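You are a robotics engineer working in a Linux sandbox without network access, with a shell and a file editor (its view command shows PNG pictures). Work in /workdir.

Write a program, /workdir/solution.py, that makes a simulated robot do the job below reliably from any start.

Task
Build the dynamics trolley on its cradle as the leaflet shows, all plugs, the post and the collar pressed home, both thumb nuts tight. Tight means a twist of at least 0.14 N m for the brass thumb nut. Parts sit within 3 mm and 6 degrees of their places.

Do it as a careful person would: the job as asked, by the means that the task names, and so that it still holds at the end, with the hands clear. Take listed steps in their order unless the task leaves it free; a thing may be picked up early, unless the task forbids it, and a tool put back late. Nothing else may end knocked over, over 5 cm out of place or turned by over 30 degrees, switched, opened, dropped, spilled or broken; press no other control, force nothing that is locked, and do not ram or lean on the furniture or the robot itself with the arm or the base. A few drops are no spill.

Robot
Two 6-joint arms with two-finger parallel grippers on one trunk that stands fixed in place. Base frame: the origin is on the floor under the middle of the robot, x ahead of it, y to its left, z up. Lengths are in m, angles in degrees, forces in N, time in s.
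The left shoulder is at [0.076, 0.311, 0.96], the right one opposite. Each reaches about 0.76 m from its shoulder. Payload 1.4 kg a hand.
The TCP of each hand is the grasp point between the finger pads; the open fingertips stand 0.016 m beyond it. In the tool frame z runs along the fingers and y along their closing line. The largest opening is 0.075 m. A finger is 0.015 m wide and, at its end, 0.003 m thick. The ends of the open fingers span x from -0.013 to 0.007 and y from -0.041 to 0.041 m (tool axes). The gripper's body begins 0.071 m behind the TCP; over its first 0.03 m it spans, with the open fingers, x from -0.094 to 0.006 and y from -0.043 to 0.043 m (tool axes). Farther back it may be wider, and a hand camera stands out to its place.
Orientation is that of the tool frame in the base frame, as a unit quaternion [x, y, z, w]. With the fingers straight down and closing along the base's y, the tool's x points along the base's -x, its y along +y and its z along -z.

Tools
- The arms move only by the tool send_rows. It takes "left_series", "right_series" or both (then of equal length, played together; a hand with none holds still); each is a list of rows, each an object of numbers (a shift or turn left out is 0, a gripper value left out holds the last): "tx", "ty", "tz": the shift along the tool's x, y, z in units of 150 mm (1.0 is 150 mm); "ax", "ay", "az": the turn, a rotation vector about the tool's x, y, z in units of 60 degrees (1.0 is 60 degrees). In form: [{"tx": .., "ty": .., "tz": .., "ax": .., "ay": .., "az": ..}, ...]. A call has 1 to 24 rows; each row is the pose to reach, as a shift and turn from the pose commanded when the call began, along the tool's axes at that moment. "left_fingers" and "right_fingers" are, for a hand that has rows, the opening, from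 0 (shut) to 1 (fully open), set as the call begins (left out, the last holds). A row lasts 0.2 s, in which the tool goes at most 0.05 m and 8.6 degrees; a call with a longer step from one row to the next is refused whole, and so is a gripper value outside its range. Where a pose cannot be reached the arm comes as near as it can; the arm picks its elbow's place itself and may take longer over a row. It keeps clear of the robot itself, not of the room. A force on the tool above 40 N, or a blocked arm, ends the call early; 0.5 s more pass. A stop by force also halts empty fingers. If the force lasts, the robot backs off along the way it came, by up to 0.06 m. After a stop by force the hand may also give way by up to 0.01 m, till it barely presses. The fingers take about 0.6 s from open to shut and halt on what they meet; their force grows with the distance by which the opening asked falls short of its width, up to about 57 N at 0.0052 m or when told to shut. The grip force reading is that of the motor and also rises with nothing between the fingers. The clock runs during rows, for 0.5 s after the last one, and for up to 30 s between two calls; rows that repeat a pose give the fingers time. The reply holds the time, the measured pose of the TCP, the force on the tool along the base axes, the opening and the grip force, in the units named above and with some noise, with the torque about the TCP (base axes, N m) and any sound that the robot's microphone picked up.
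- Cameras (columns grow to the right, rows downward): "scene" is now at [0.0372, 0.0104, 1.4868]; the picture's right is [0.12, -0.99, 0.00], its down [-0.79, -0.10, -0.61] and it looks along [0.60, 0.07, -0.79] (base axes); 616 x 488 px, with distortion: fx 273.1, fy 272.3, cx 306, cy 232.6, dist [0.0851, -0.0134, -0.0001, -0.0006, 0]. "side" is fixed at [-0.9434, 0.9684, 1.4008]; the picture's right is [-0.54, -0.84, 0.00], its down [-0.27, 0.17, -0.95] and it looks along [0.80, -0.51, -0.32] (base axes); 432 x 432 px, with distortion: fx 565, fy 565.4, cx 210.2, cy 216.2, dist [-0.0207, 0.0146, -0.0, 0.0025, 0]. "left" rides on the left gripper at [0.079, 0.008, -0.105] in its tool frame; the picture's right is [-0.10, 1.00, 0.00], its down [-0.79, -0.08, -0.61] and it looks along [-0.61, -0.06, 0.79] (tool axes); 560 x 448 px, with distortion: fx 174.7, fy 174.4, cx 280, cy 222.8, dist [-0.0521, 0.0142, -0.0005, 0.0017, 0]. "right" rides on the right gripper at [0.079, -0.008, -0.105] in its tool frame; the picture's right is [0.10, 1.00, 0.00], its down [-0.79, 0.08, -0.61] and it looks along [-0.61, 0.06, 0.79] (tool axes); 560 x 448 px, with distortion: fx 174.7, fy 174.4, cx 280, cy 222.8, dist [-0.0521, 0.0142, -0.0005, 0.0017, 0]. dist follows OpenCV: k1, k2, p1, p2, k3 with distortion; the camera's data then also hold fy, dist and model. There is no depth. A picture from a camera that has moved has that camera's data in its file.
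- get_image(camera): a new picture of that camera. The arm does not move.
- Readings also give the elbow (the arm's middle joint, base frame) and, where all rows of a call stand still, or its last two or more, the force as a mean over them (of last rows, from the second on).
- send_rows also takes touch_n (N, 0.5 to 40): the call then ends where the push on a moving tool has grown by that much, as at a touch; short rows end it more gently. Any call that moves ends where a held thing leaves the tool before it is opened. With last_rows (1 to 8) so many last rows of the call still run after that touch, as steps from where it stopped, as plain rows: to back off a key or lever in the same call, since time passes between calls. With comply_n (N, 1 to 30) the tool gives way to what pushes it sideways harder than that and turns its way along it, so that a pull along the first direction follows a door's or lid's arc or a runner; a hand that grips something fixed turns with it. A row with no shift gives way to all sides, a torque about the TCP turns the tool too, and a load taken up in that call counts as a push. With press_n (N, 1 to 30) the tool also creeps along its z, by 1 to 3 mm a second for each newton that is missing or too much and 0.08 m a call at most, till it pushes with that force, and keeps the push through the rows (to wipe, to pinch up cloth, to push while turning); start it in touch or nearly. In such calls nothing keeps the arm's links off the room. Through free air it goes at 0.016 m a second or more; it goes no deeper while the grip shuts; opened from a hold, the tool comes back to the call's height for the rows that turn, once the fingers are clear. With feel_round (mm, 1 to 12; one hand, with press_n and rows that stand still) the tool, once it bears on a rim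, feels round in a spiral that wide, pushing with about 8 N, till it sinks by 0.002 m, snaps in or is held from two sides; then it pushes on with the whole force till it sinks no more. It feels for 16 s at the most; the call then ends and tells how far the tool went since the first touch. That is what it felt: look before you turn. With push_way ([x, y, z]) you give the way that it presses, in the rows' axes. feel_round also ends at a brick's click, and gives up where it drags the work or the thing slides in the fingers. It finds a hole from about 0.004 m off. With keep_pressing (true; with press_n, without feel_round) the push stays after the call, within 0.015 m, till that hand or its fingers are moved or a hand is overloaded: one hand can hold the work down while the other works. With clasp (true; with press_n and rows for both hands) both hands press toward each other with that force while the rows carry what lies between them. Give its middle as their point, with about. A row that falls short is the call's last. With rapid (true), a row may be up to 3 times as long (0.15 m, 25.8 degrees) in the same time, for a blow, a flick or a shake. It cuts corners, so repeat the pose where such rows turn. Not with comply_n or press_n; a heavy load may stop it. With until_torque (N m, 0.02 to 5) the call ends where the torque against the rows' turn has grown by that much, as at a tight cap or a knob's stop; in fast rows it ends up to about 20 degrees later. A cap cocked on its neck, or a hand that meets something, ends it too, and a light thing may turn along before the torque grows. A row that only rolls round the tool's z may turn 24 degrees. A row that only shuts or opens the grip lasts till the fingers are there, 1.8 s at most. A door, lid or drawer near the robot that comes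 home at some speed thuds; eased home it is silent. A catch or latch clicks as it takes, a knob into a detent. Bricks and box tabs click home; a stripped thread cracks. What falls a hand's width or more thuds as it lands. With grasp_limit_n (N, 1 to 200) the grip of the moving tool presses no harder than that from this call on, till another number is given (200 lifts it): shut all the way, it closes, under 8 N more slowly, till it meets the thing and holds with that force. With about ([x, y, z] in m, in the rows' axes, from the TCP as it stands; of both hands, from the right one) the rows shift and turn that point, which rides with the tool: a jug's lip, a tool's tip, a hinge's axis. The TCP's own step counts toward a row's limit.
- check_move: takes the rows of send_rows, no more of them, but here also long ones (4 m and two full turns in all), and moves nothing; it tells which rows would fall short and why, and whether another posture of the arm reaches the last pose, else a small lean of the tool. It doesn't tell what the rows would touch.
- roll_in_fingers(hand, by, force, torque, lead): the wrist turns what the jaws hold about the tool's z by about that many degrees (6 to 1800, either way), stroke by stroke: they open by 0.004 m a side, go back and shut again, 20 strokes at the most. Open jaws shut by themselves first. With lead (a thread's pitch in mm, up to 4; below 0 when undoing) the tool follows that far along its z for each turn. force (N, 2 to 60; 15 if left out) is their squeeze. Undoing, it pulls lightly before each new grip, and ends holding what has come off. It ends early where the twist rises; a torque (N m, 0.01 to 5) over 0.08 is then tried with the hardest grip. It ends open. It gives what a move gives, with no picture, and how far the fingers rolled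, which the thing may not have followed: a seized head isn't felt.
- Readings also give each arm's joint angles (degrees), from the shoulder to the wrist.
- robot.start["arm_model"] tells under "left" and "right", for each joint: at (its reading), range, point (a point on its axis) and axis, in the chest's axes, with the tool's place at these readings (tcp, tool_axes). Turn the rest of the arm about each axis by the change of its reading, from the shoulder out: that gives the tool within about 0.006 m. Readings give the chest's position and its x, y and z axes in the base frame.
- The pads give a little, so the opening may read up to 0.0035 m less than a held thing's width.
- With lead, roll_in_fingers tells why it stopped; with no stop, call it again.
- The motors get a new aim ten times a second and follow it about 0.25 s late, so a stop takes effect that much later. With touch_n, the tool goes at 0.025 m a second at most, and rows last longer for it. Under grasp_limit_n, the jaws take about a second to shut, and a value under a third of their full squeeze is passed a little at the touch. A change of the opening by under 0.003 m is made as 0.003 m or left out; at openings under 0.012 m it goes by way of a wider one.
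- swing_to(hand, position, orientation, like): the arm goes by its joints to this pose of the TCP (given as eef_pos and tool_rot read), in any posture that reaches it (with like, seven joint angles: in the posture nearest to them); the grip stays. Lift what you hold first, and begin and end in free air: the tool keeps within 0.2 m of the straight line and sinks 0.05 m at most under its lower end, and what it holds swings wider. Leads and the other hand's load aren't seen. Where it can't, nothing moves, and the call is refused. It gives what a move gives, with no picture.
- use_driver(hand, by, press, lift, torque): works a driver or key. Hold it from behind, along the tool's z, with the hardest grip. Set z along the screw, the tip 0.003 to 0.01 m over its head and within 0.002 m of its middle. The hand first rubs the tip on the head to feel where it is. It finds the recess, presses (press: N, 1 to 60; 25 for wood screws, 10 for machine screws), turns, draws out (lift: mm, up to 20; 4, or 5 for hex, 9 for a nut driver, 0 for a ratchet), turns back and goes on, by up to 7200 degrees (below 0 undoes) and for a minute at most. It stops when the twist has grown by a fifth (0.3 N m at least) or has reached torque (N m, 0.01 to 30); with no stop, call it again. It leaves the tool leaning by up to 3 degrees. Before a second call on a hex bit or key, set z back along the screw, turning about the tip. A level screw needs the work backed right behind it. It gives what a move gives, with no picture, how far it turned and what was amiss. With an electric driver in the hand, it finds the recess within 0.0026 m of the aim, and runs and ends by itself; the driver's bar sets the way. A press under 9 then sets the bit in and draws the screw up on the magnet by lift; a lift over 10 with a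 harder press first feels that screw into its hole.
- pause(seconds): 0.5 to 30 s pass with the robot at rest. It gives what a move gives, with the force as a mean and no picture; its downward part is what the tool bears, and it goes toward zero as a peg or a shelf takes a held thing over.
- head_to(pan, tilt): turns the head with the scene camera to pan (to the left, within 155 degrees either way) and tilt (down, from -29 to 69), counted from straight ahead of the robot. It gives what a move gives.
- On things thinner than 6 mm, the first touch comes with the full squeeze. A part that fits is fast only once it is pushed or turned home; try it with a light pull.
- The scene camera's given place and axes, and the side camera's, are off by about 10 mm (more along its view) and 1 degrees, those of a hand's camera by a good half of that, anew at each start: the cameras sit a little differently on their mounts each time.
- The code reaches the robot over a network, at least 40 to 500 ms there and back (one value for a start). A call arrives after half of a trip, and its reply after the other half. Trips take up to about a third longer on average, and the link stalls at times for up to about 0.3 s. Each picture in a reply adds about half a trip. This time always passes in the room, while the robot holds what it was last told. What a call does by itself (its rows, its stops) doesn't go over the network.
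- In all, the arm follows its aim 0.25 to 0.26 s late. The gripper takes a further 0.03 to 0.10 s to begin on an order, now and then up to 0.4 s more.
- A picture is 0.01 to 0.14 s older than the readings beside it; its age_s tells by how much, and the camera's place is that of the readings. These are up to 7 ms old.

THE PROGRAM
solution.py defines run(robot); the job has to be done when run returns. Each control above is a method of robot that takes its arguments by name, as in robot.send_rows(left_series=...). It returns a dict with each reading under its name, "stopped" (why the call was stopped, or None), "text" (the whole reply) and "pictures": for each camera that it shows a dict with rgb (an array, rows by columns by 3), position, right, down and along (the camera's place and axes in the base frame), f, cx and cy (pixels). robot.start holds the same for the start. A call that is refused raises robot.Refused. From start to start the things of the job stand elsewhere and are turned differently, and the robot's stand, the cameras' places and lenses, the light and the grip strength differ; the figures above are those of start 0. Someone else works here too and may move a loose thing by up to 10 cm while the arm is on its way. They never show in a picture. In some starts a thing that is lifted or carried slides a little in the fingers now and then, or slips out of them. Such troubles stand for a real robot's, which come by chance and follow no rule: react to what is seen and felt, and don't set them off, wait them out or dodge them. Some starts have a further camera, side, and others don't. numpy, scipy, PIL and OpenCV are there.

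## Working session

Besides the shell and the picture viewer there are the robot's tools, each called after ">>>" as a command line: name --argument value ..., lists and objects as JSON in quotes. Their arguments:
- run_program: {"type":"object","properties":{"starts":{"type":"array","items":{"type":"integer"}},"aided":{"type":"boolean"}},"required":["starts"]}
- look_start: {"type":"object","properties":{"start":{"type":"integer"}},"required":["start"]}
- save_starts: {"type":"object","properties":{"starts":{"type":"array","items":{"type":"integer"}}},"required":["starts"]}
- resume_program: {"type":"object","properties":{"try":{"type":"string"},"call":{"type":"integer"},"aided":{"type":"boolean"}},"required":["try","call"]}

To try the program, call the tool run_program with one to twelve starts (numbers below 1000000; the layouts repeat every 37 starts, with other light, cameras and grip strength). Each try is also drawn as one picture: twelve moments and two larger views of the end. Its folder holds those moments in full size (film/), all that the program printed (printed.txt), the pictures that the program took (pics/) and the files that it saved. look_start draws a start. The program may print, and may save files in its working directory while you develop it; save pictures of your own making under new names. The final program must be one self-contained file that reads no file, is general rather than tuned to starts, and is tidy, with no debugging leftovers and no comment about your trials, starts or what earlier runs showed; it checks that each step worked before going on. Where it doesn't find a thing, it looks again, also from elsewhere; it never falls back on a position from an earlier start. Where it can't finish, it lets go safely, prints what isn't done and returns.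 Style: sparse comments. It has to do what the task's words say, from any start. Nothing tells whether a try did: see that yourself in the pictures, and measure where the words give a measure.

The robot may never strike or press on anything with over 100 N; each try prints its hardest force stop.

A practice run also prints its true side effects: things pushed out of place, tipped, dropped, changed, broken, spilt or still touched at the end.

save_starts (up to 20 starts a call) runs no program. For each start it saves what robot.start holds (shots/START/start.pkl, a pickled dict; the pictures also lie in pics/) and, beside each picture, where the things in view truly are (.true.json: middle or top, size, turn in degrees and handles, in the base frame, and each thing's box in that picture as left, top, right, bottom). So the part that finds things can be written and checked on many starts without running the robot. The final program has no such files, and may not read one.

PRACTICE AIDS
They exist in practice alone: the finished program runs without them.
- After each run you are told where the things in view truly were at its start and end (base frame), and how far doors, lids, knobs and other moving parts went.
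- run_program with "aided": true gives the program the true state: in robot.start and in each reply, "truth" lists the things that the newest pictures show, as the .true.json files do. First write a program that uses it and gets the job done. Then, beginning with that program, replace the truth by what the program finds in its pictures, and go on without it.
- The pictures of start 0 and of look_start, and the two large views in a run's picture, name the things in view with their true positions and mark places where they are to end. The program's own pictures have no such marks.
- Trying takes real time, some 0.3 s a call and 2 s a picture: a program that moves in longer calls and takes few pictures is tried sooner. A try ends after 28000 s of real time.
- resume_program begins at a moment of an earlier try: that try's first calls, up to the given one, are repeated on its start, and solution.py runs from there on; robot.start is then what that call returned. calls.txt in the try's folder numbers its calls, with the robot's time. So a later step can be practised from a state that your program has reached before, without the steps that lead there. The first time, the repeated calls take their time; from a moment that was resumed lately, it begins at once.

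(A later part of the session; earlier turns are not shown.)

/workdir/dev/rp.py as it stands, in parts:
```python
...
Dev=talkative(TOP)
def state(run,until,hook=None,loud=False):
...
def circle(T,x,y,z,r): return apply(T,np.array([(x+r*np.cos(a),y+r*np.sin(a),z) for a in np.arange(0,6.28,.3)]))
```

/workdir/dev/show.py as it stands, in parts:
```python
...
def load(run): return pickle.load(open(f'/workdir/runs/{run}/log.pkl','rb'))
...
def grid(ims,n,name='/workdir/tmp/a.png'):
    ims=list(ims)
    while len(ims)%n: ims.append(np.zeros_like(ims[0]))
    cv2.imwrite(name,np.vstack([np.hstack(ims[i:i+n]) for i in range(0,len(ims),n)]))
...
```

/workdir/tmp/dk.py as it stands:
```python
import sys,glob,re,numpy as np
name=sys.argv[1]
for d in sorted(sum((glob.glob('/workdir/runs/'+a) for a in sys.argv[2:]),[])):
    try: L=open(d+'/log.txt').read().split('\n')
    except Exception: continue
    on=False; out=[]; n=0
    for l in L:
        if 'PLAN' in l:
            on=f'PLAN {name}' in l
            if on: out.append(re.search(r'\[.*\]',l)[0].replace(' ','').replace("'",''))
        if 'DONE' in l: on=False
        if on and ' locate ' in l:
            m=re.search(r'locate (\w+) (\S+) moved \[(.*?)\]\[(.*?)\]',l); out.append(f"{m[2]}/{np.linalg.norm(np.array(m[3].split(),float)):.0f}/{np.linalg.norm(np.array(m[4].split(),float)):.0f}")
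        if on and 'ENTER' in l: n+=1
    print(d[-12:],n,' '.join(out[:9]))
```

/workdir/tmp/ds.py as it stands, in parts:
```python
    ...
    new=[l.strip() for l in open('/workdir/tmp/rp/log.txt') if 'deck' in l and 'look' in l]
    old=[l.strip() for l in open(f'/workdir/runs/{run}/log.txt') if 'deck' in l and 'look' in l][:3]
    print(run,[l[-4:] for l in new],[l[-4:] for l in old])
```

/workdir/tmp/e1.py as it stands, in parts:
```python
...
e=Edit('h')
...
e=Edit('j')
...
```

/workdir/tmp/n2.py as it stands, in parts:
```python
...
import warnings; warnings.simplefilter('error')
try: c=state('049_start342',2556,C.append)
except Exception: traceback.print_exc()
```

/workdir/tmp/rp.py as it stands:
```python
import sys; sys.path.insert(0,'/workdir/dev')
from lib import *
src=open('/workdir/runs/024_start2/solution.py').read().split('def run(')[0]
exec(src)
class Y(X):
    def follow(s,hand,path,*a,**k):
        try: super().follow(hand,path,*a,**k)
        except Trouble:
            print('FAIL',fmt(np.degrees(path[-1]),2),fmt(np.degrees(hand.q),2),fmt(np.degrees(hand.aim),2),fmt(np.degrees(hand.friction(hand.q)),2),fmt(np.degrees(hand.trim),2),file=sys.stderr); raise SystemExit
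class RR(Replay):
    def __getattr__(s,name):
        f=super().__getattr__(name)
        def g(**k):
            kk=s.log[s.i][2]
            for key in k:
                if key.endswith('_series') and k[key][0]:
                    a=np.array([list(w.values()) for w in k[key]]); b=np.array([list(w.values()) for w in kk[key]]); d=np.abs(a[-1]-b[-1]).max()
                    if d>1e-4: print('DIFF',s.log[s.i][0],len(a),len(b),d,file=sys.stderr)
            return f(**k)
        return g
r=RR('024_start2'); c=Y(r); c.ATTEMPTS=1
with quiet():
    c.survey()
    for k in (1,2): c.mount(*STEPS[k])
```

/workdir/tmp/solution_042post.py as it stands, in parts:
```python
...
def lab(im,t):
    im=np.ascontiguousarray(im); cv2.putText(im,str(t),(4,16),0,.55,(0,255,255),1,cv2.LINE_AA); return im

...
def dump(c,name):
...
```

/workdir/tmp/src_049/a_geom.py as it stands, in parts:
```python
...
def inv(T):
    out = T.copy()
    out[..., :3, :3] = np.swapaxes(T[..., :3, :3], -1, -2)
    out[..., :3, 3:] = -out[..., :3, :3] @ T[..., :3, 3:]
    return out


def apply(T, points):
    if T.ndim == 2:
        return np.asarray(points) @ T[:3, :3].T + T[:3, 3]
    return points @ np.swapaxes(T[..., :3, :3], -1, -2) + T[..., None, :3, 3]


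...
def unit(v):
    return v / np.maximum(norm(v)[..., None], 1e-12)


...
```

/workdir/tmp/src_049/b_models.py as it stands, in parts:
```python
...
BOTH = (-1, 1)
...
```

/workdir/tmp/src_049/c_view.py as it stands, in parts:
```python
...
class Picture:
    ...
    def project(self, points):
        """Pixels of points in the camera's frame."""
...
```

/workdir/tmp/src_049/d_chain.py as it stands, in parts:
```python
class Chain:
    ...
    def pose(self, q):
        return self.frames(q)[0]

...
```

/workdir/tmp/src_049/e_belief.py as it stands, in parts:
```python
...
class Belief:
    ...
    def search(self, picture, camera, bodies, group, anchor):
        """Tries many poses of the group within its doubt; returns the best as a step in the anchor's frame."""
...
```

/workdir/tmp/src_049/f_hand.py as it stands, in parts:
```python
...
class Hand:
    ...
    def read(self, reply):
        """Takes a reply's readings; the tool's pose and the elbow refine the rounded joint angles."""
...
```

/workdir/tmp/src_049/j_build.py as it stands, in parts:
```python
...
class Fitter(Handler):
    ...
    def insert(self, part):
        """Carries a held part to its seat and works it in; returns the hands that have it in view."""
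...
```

View /workdir/tmp/a.png

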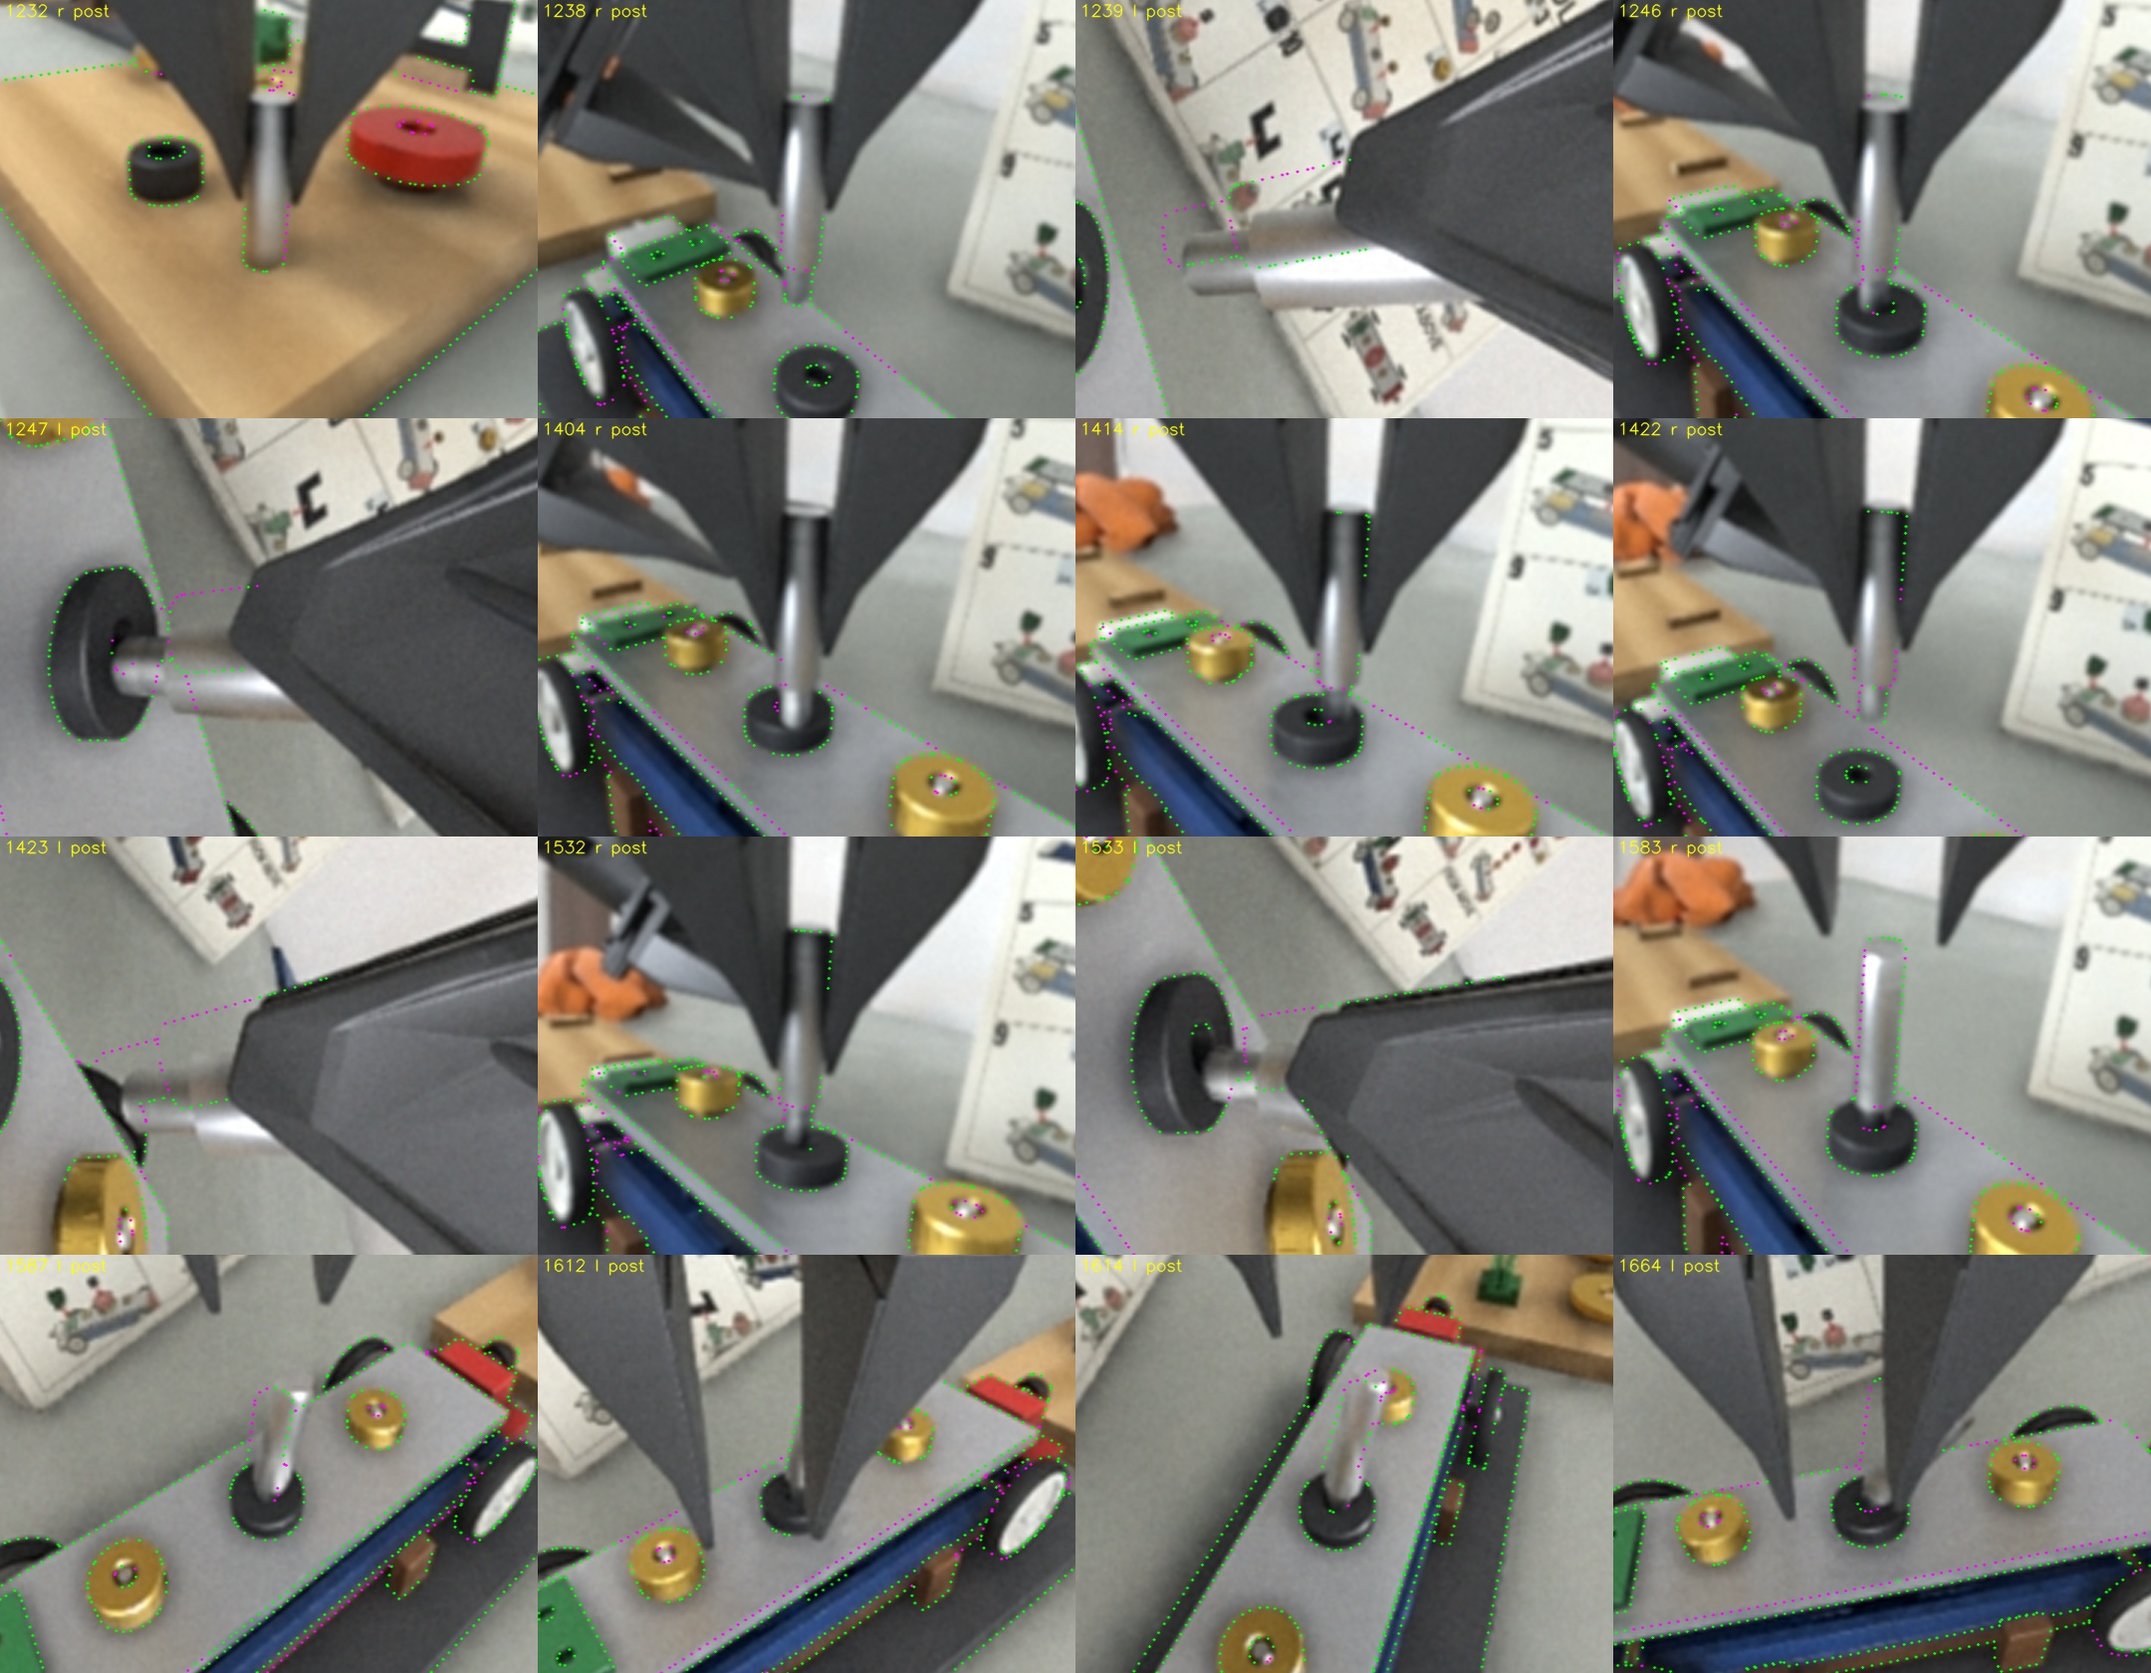

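```bash
cd /workdir && mkdir -p tmp/posts && cat > tmp/mkpost.py <<'E'
import sys; sys.path.insert(0,'/workdir/dev')
from rp import *
import re
origl=Dev.locate
def locate(s,part,eyes,*a):
    if part.name=='post':
        s._args=(part,eyes,a); m=s.memories; s.memories=[]
        dump(s,f'/workdir/tmp/posts/{run[-3:]}_{s.robot.n:04d}.pkl'); s.memories=m
    return origl(s,part,eyes,*a)
Dev.locate=locate
for st in sys.argv[1:]:
    run='049_start'+st; L=open(f'/workdir/runs/{run}/log.txt').read()
    m=re.search(r'#(\d+) \d+s DONE 10',L); until=int(m[1])-1 if m else 1613
    try: state(run,until)
    except Exception as e: os.chdir('/workdir'); print(run,repr(e))
E
export OMP_NUM_THREADS=1 SRC=/workdir/tmp/src_049; time (python3 tmp/mkpost.py 333 334 335 336 337 339 & python3 tmp/mkpost.py 340 341 342 343 344; wait); ls tmp/posts; python3 tmp/dk.py post '049_*' '037_*' '036_*'
```

```text
333_1022.pkl
333_1030.pkl
334_1038.pkl
334_1046.pkl
335_1123.pkl
335_1131.pkl
336_1137.pkl
336_1145.pkl
336_1245.pkl
336_1351.pkl
337_1080.pkl
337_1088.pkl
339_1302.pkl
339_1310.pkl
339_1414.pkl
339_1517.pkl
340_1173.pkl
340_1181.pkl
341_1065.pkl
341_1073.pkl
342_2265.pkl
342_2273.pkl
343_1239.pkl
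343_1247.pkl
343_1336.pkl
343_1414.pkl
343_1423.pkl
343_1431.pkl
343_1533.pkl
343_1580.pkl
343_1583.pkl
343_1612.pkl
344_1178.pkl
344_1186.pkl
036_start148 1 [(r,11,39)] 0.54/1/1 0.48/0/0
036_start149 1 [(r,11,10)] 0.47/1/1 0.44/0/1
036_start151 0 
036_start153 1 [(r,11,19)] 0.43/1/1 0.34/0/2
036_start155 1 [(r,11,19)] 0.57/1/5 0.53/2/3
036_start156 3 [(r,11,29)] 0.10/4/2 0.12/0/0
036_start159 1 [(r,11,40)] 0.42/0/1 0.45/0/1
036_start164 1 [(r,11,40)] 0.62/1/1 0.44/1/1
037_start188 0 
037_start189 1 [(r,11,10)] 0.47/0/1 0.38/0/1
037_start195 1 [(r,11,30)] 0.20/1/1 0.30/0/1
037_start197 2 [(r,11,30)] 0.20/2/6 0.30/2/6
037_start202 11 [(r,11,39)] 0.23/3/1 0.08/0/0 0.16/0/0 0.11/6/2
037_start203 1 [(r,11,20)] 0.33/0/1 0.41/0/0
037_start205 1 [(r,11,30)] 0.60/1/2 0.51/0/1
037_start208 2 [(r,11,30)] 0.14/3/1 0.39/4/3
037_start211 1 [(r,11,10)] 0.38/1/1 0.18/0/0
037_start216 2 [(r,11,40)] 0.28/4/1 0.23/1/0
037_start219 1 [(r,11,40)] 0.31/0/1 0.42/0/1
037_start220 1 [(r,11,40)] 0.54/1/1 0.48/0/0
049_start333 1 [(r,11,40)] 0.27/4/3 0.26/5/1
049_start334 3 [(r,11,10)] 0.53/0/1 0.37/0/1
049_start335 2 [(r,11,50)] 0.51/1/1 0.55/0/0
049_start336 12 [(r,11,29)] 0.30/2/3 0.30/5/1 0.36/2/2 0.25/5/2
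049_start337 1 [(r,11,10)] 0.31/1/3 0.34/1/2
049_start338 0 
049_start339 10 [(r,11,40)] 0.36/1/1 0.31/4/1 0.10/0/0 0.17/2/3
049_start340 1 [(r,11,19)] 0.44/1/1 0.49/0/1
049_start341 1 [(r,11,30)] 0.33/0/1 0.41/1/1
049_start342 1 [(r,11,40)] 0.59/1/1 0.49/1/1
049_start343 12 [(r,11,29)] 0.34/6/3 0.19/1/1 0.29/1/0 0.40/2/2 [(r,11,33)] 0.28/2/5 0.31/2/2 0.32/1/0
049_start344 3 [(r,11,41)] 0.56/1/1 0.51/0/1
real	0m59.812s
user	1m49.594s
sys	0m1.789s
```

```bash
cd /workdir && cat > tmp/pv.py <<'E'
import sys; sys.path.insert(0,'/workdir/dev')
from rp import *
def crop(c,e,part,half=40,S=4,wire=True):
    pic,cam=e.picture,e.camera.pose
    a,b=pic.project(apply(inv(cam)@part.pose,np.array([(0,0,3.),(0,0,20)])))
    ang=np.degrees(np.arctan2(*(b-a)[::-1]))+90
    M=cv2.getRotationMatrix2D(tuple(a),ang,S); M[:,2]+=np.array([half*S*.75,half*S])-a
    im=cv2.warpAffine(np.clip(pic.rgb[...,::-1],0,255).astype(np.uint8),M,(int(half*S*1.5),half*2*S),flags=cv2.INTER_CUBIC)
    if wire:
        side=unit(np.cross(part.pose[:3,2],part.pose[:3,3]-cam[:3,3]))
        for z in range(-13,47,4):
            for s in BOTH:
                q=M@np.r_[pic.project(apply(inv(cam),apply(part.pose,(0,0,z))+s*side*(3.8 if z<0 else 5.6))),1]
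                cv2.circle(im,tuple(int(x) for x in q),1,(0,255,0),-1)
    return im
if __name__=='__main__':
    ims=[]
    for a in sys.argv[1:]:
        for f in sorted(glob.glob(f'/workdir/tmp/posts/{a}*.pkl'))[:2]:
            c=load(f); part,eyes,_=c._args
            ims+=[lab(crop(c,e,part),f[-12:-4]) for e in eyes]
    grid(ims,8)
E
python3 tmp/pv.py 333 334 335 336 337 339 340 341 342 344
```

```text
(no output)
```

View /workdir/tmp/a.png

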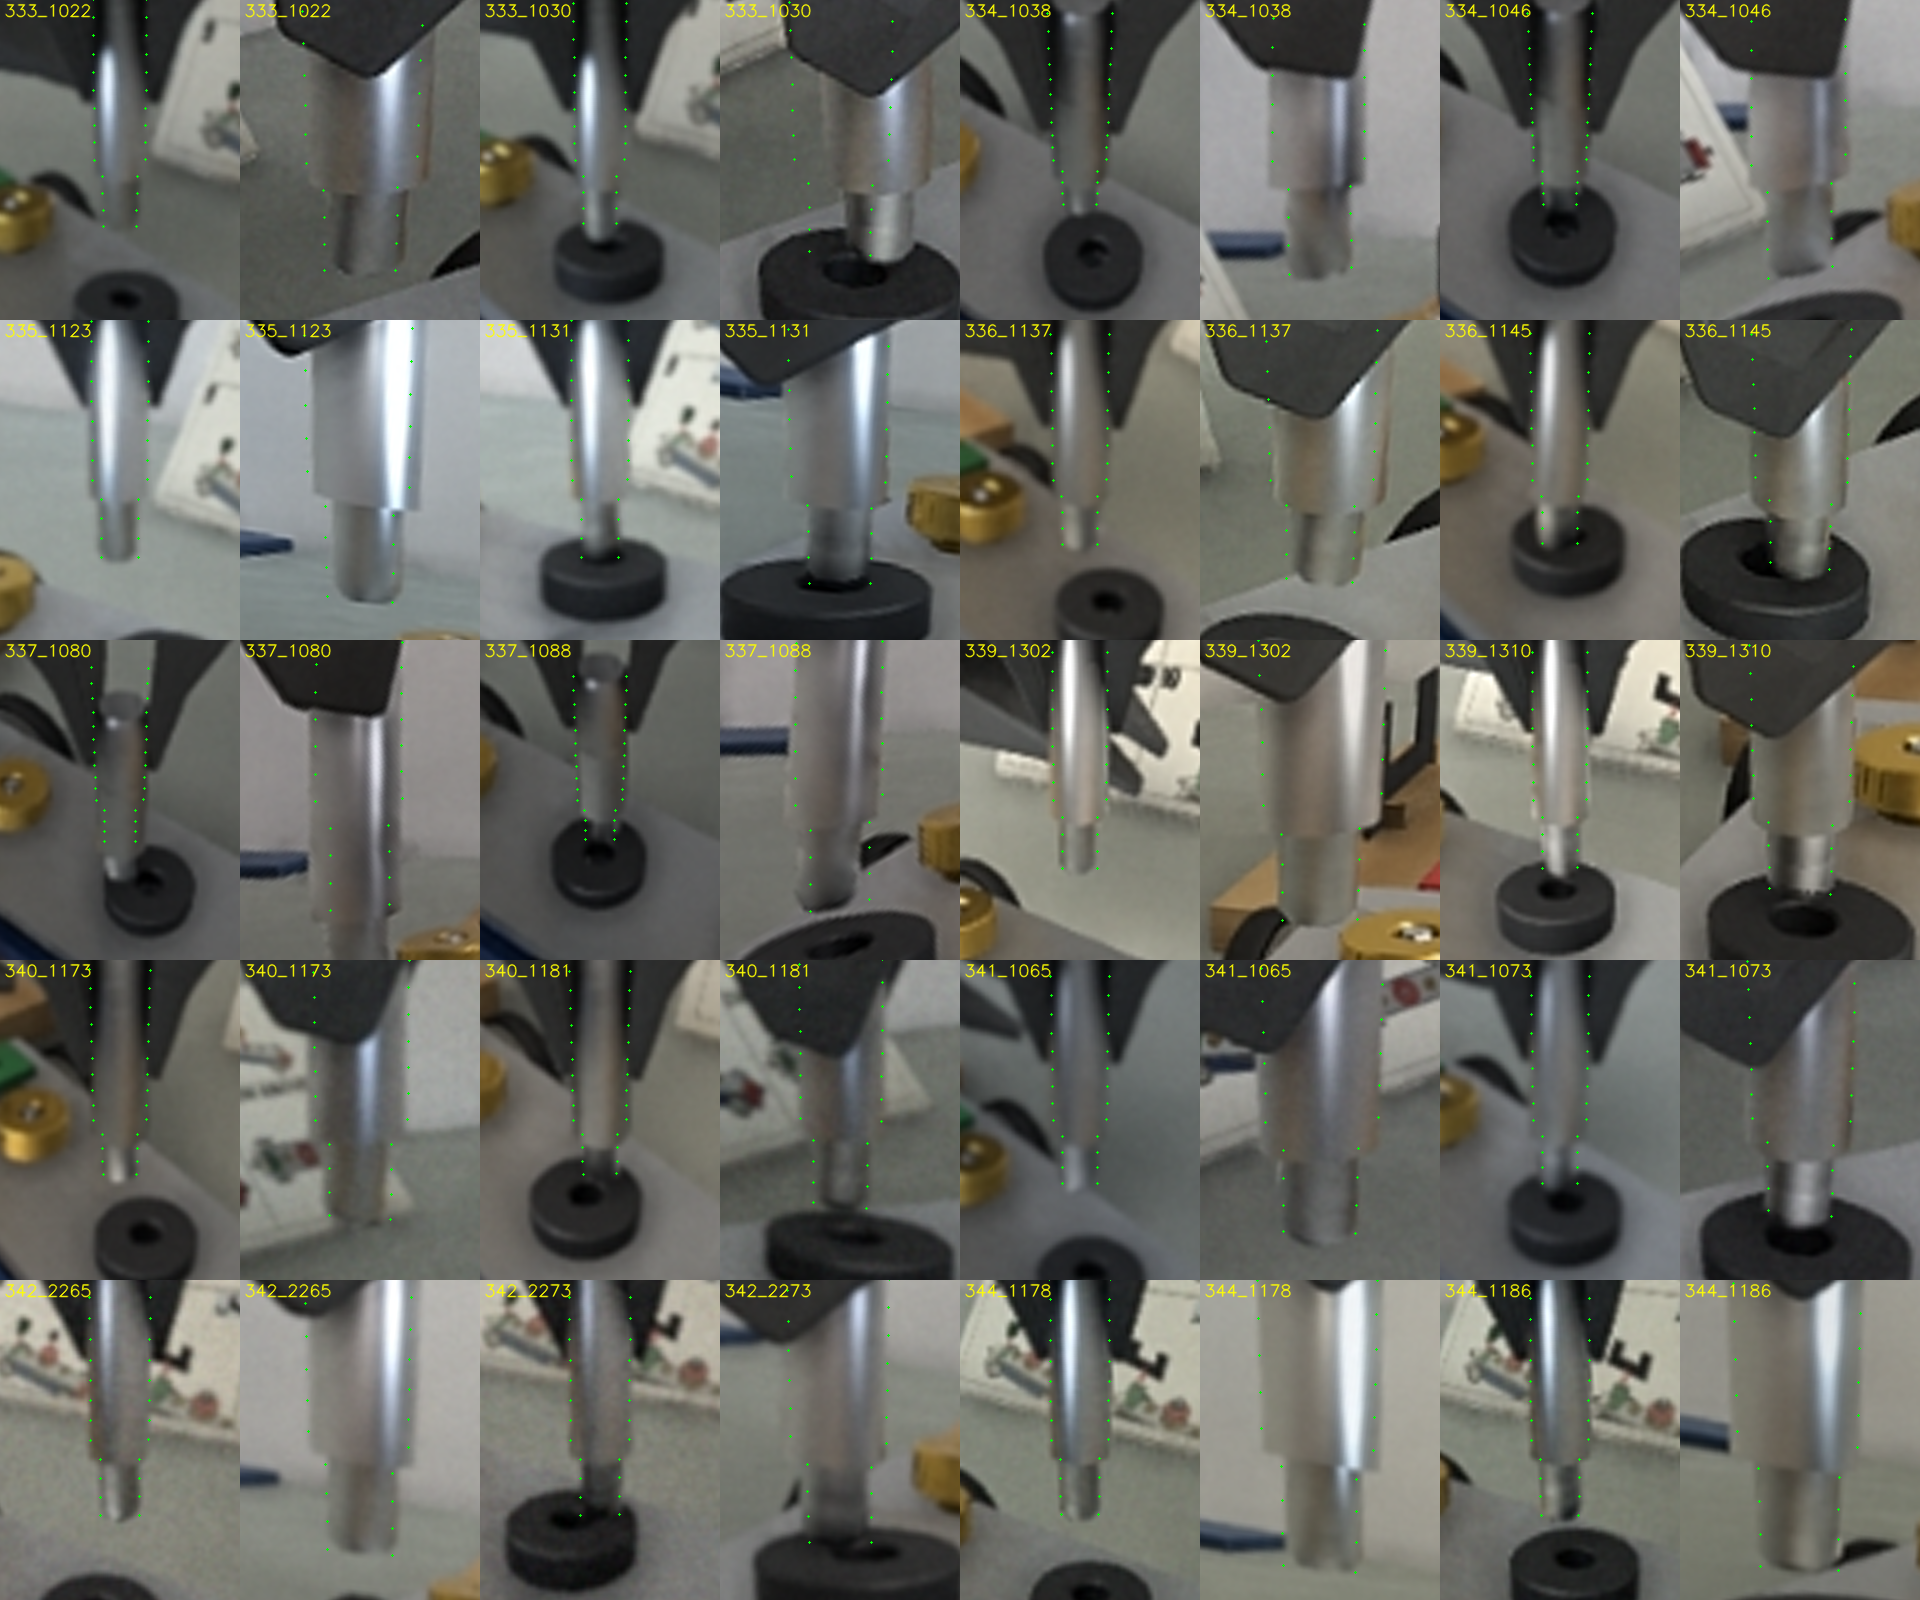

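```bash
cd /workdir && ls && wc -l src/*.py && diff -r src tmp/src_049 && echo same; df -h /workdir | tail -1
```

```text
dev
pics
runs
shots
solution.py
src
start0
tmp
   219 src/a_geom.py
   185 src/b_models.py
   189 src/c_view.py
    71 src/d_chain.py
   176 src/e_belief.py
   137 src/f_hand.py
   265 src/g_cell.py
   427 src/h_find.py
   207 src/i_plan.py
   657 src/j_build.py
    91 src/k_turn.py
   172 src/l_run.py
  2796 total
same
/dev/vda        252G  9.8G   72G  13% /
```

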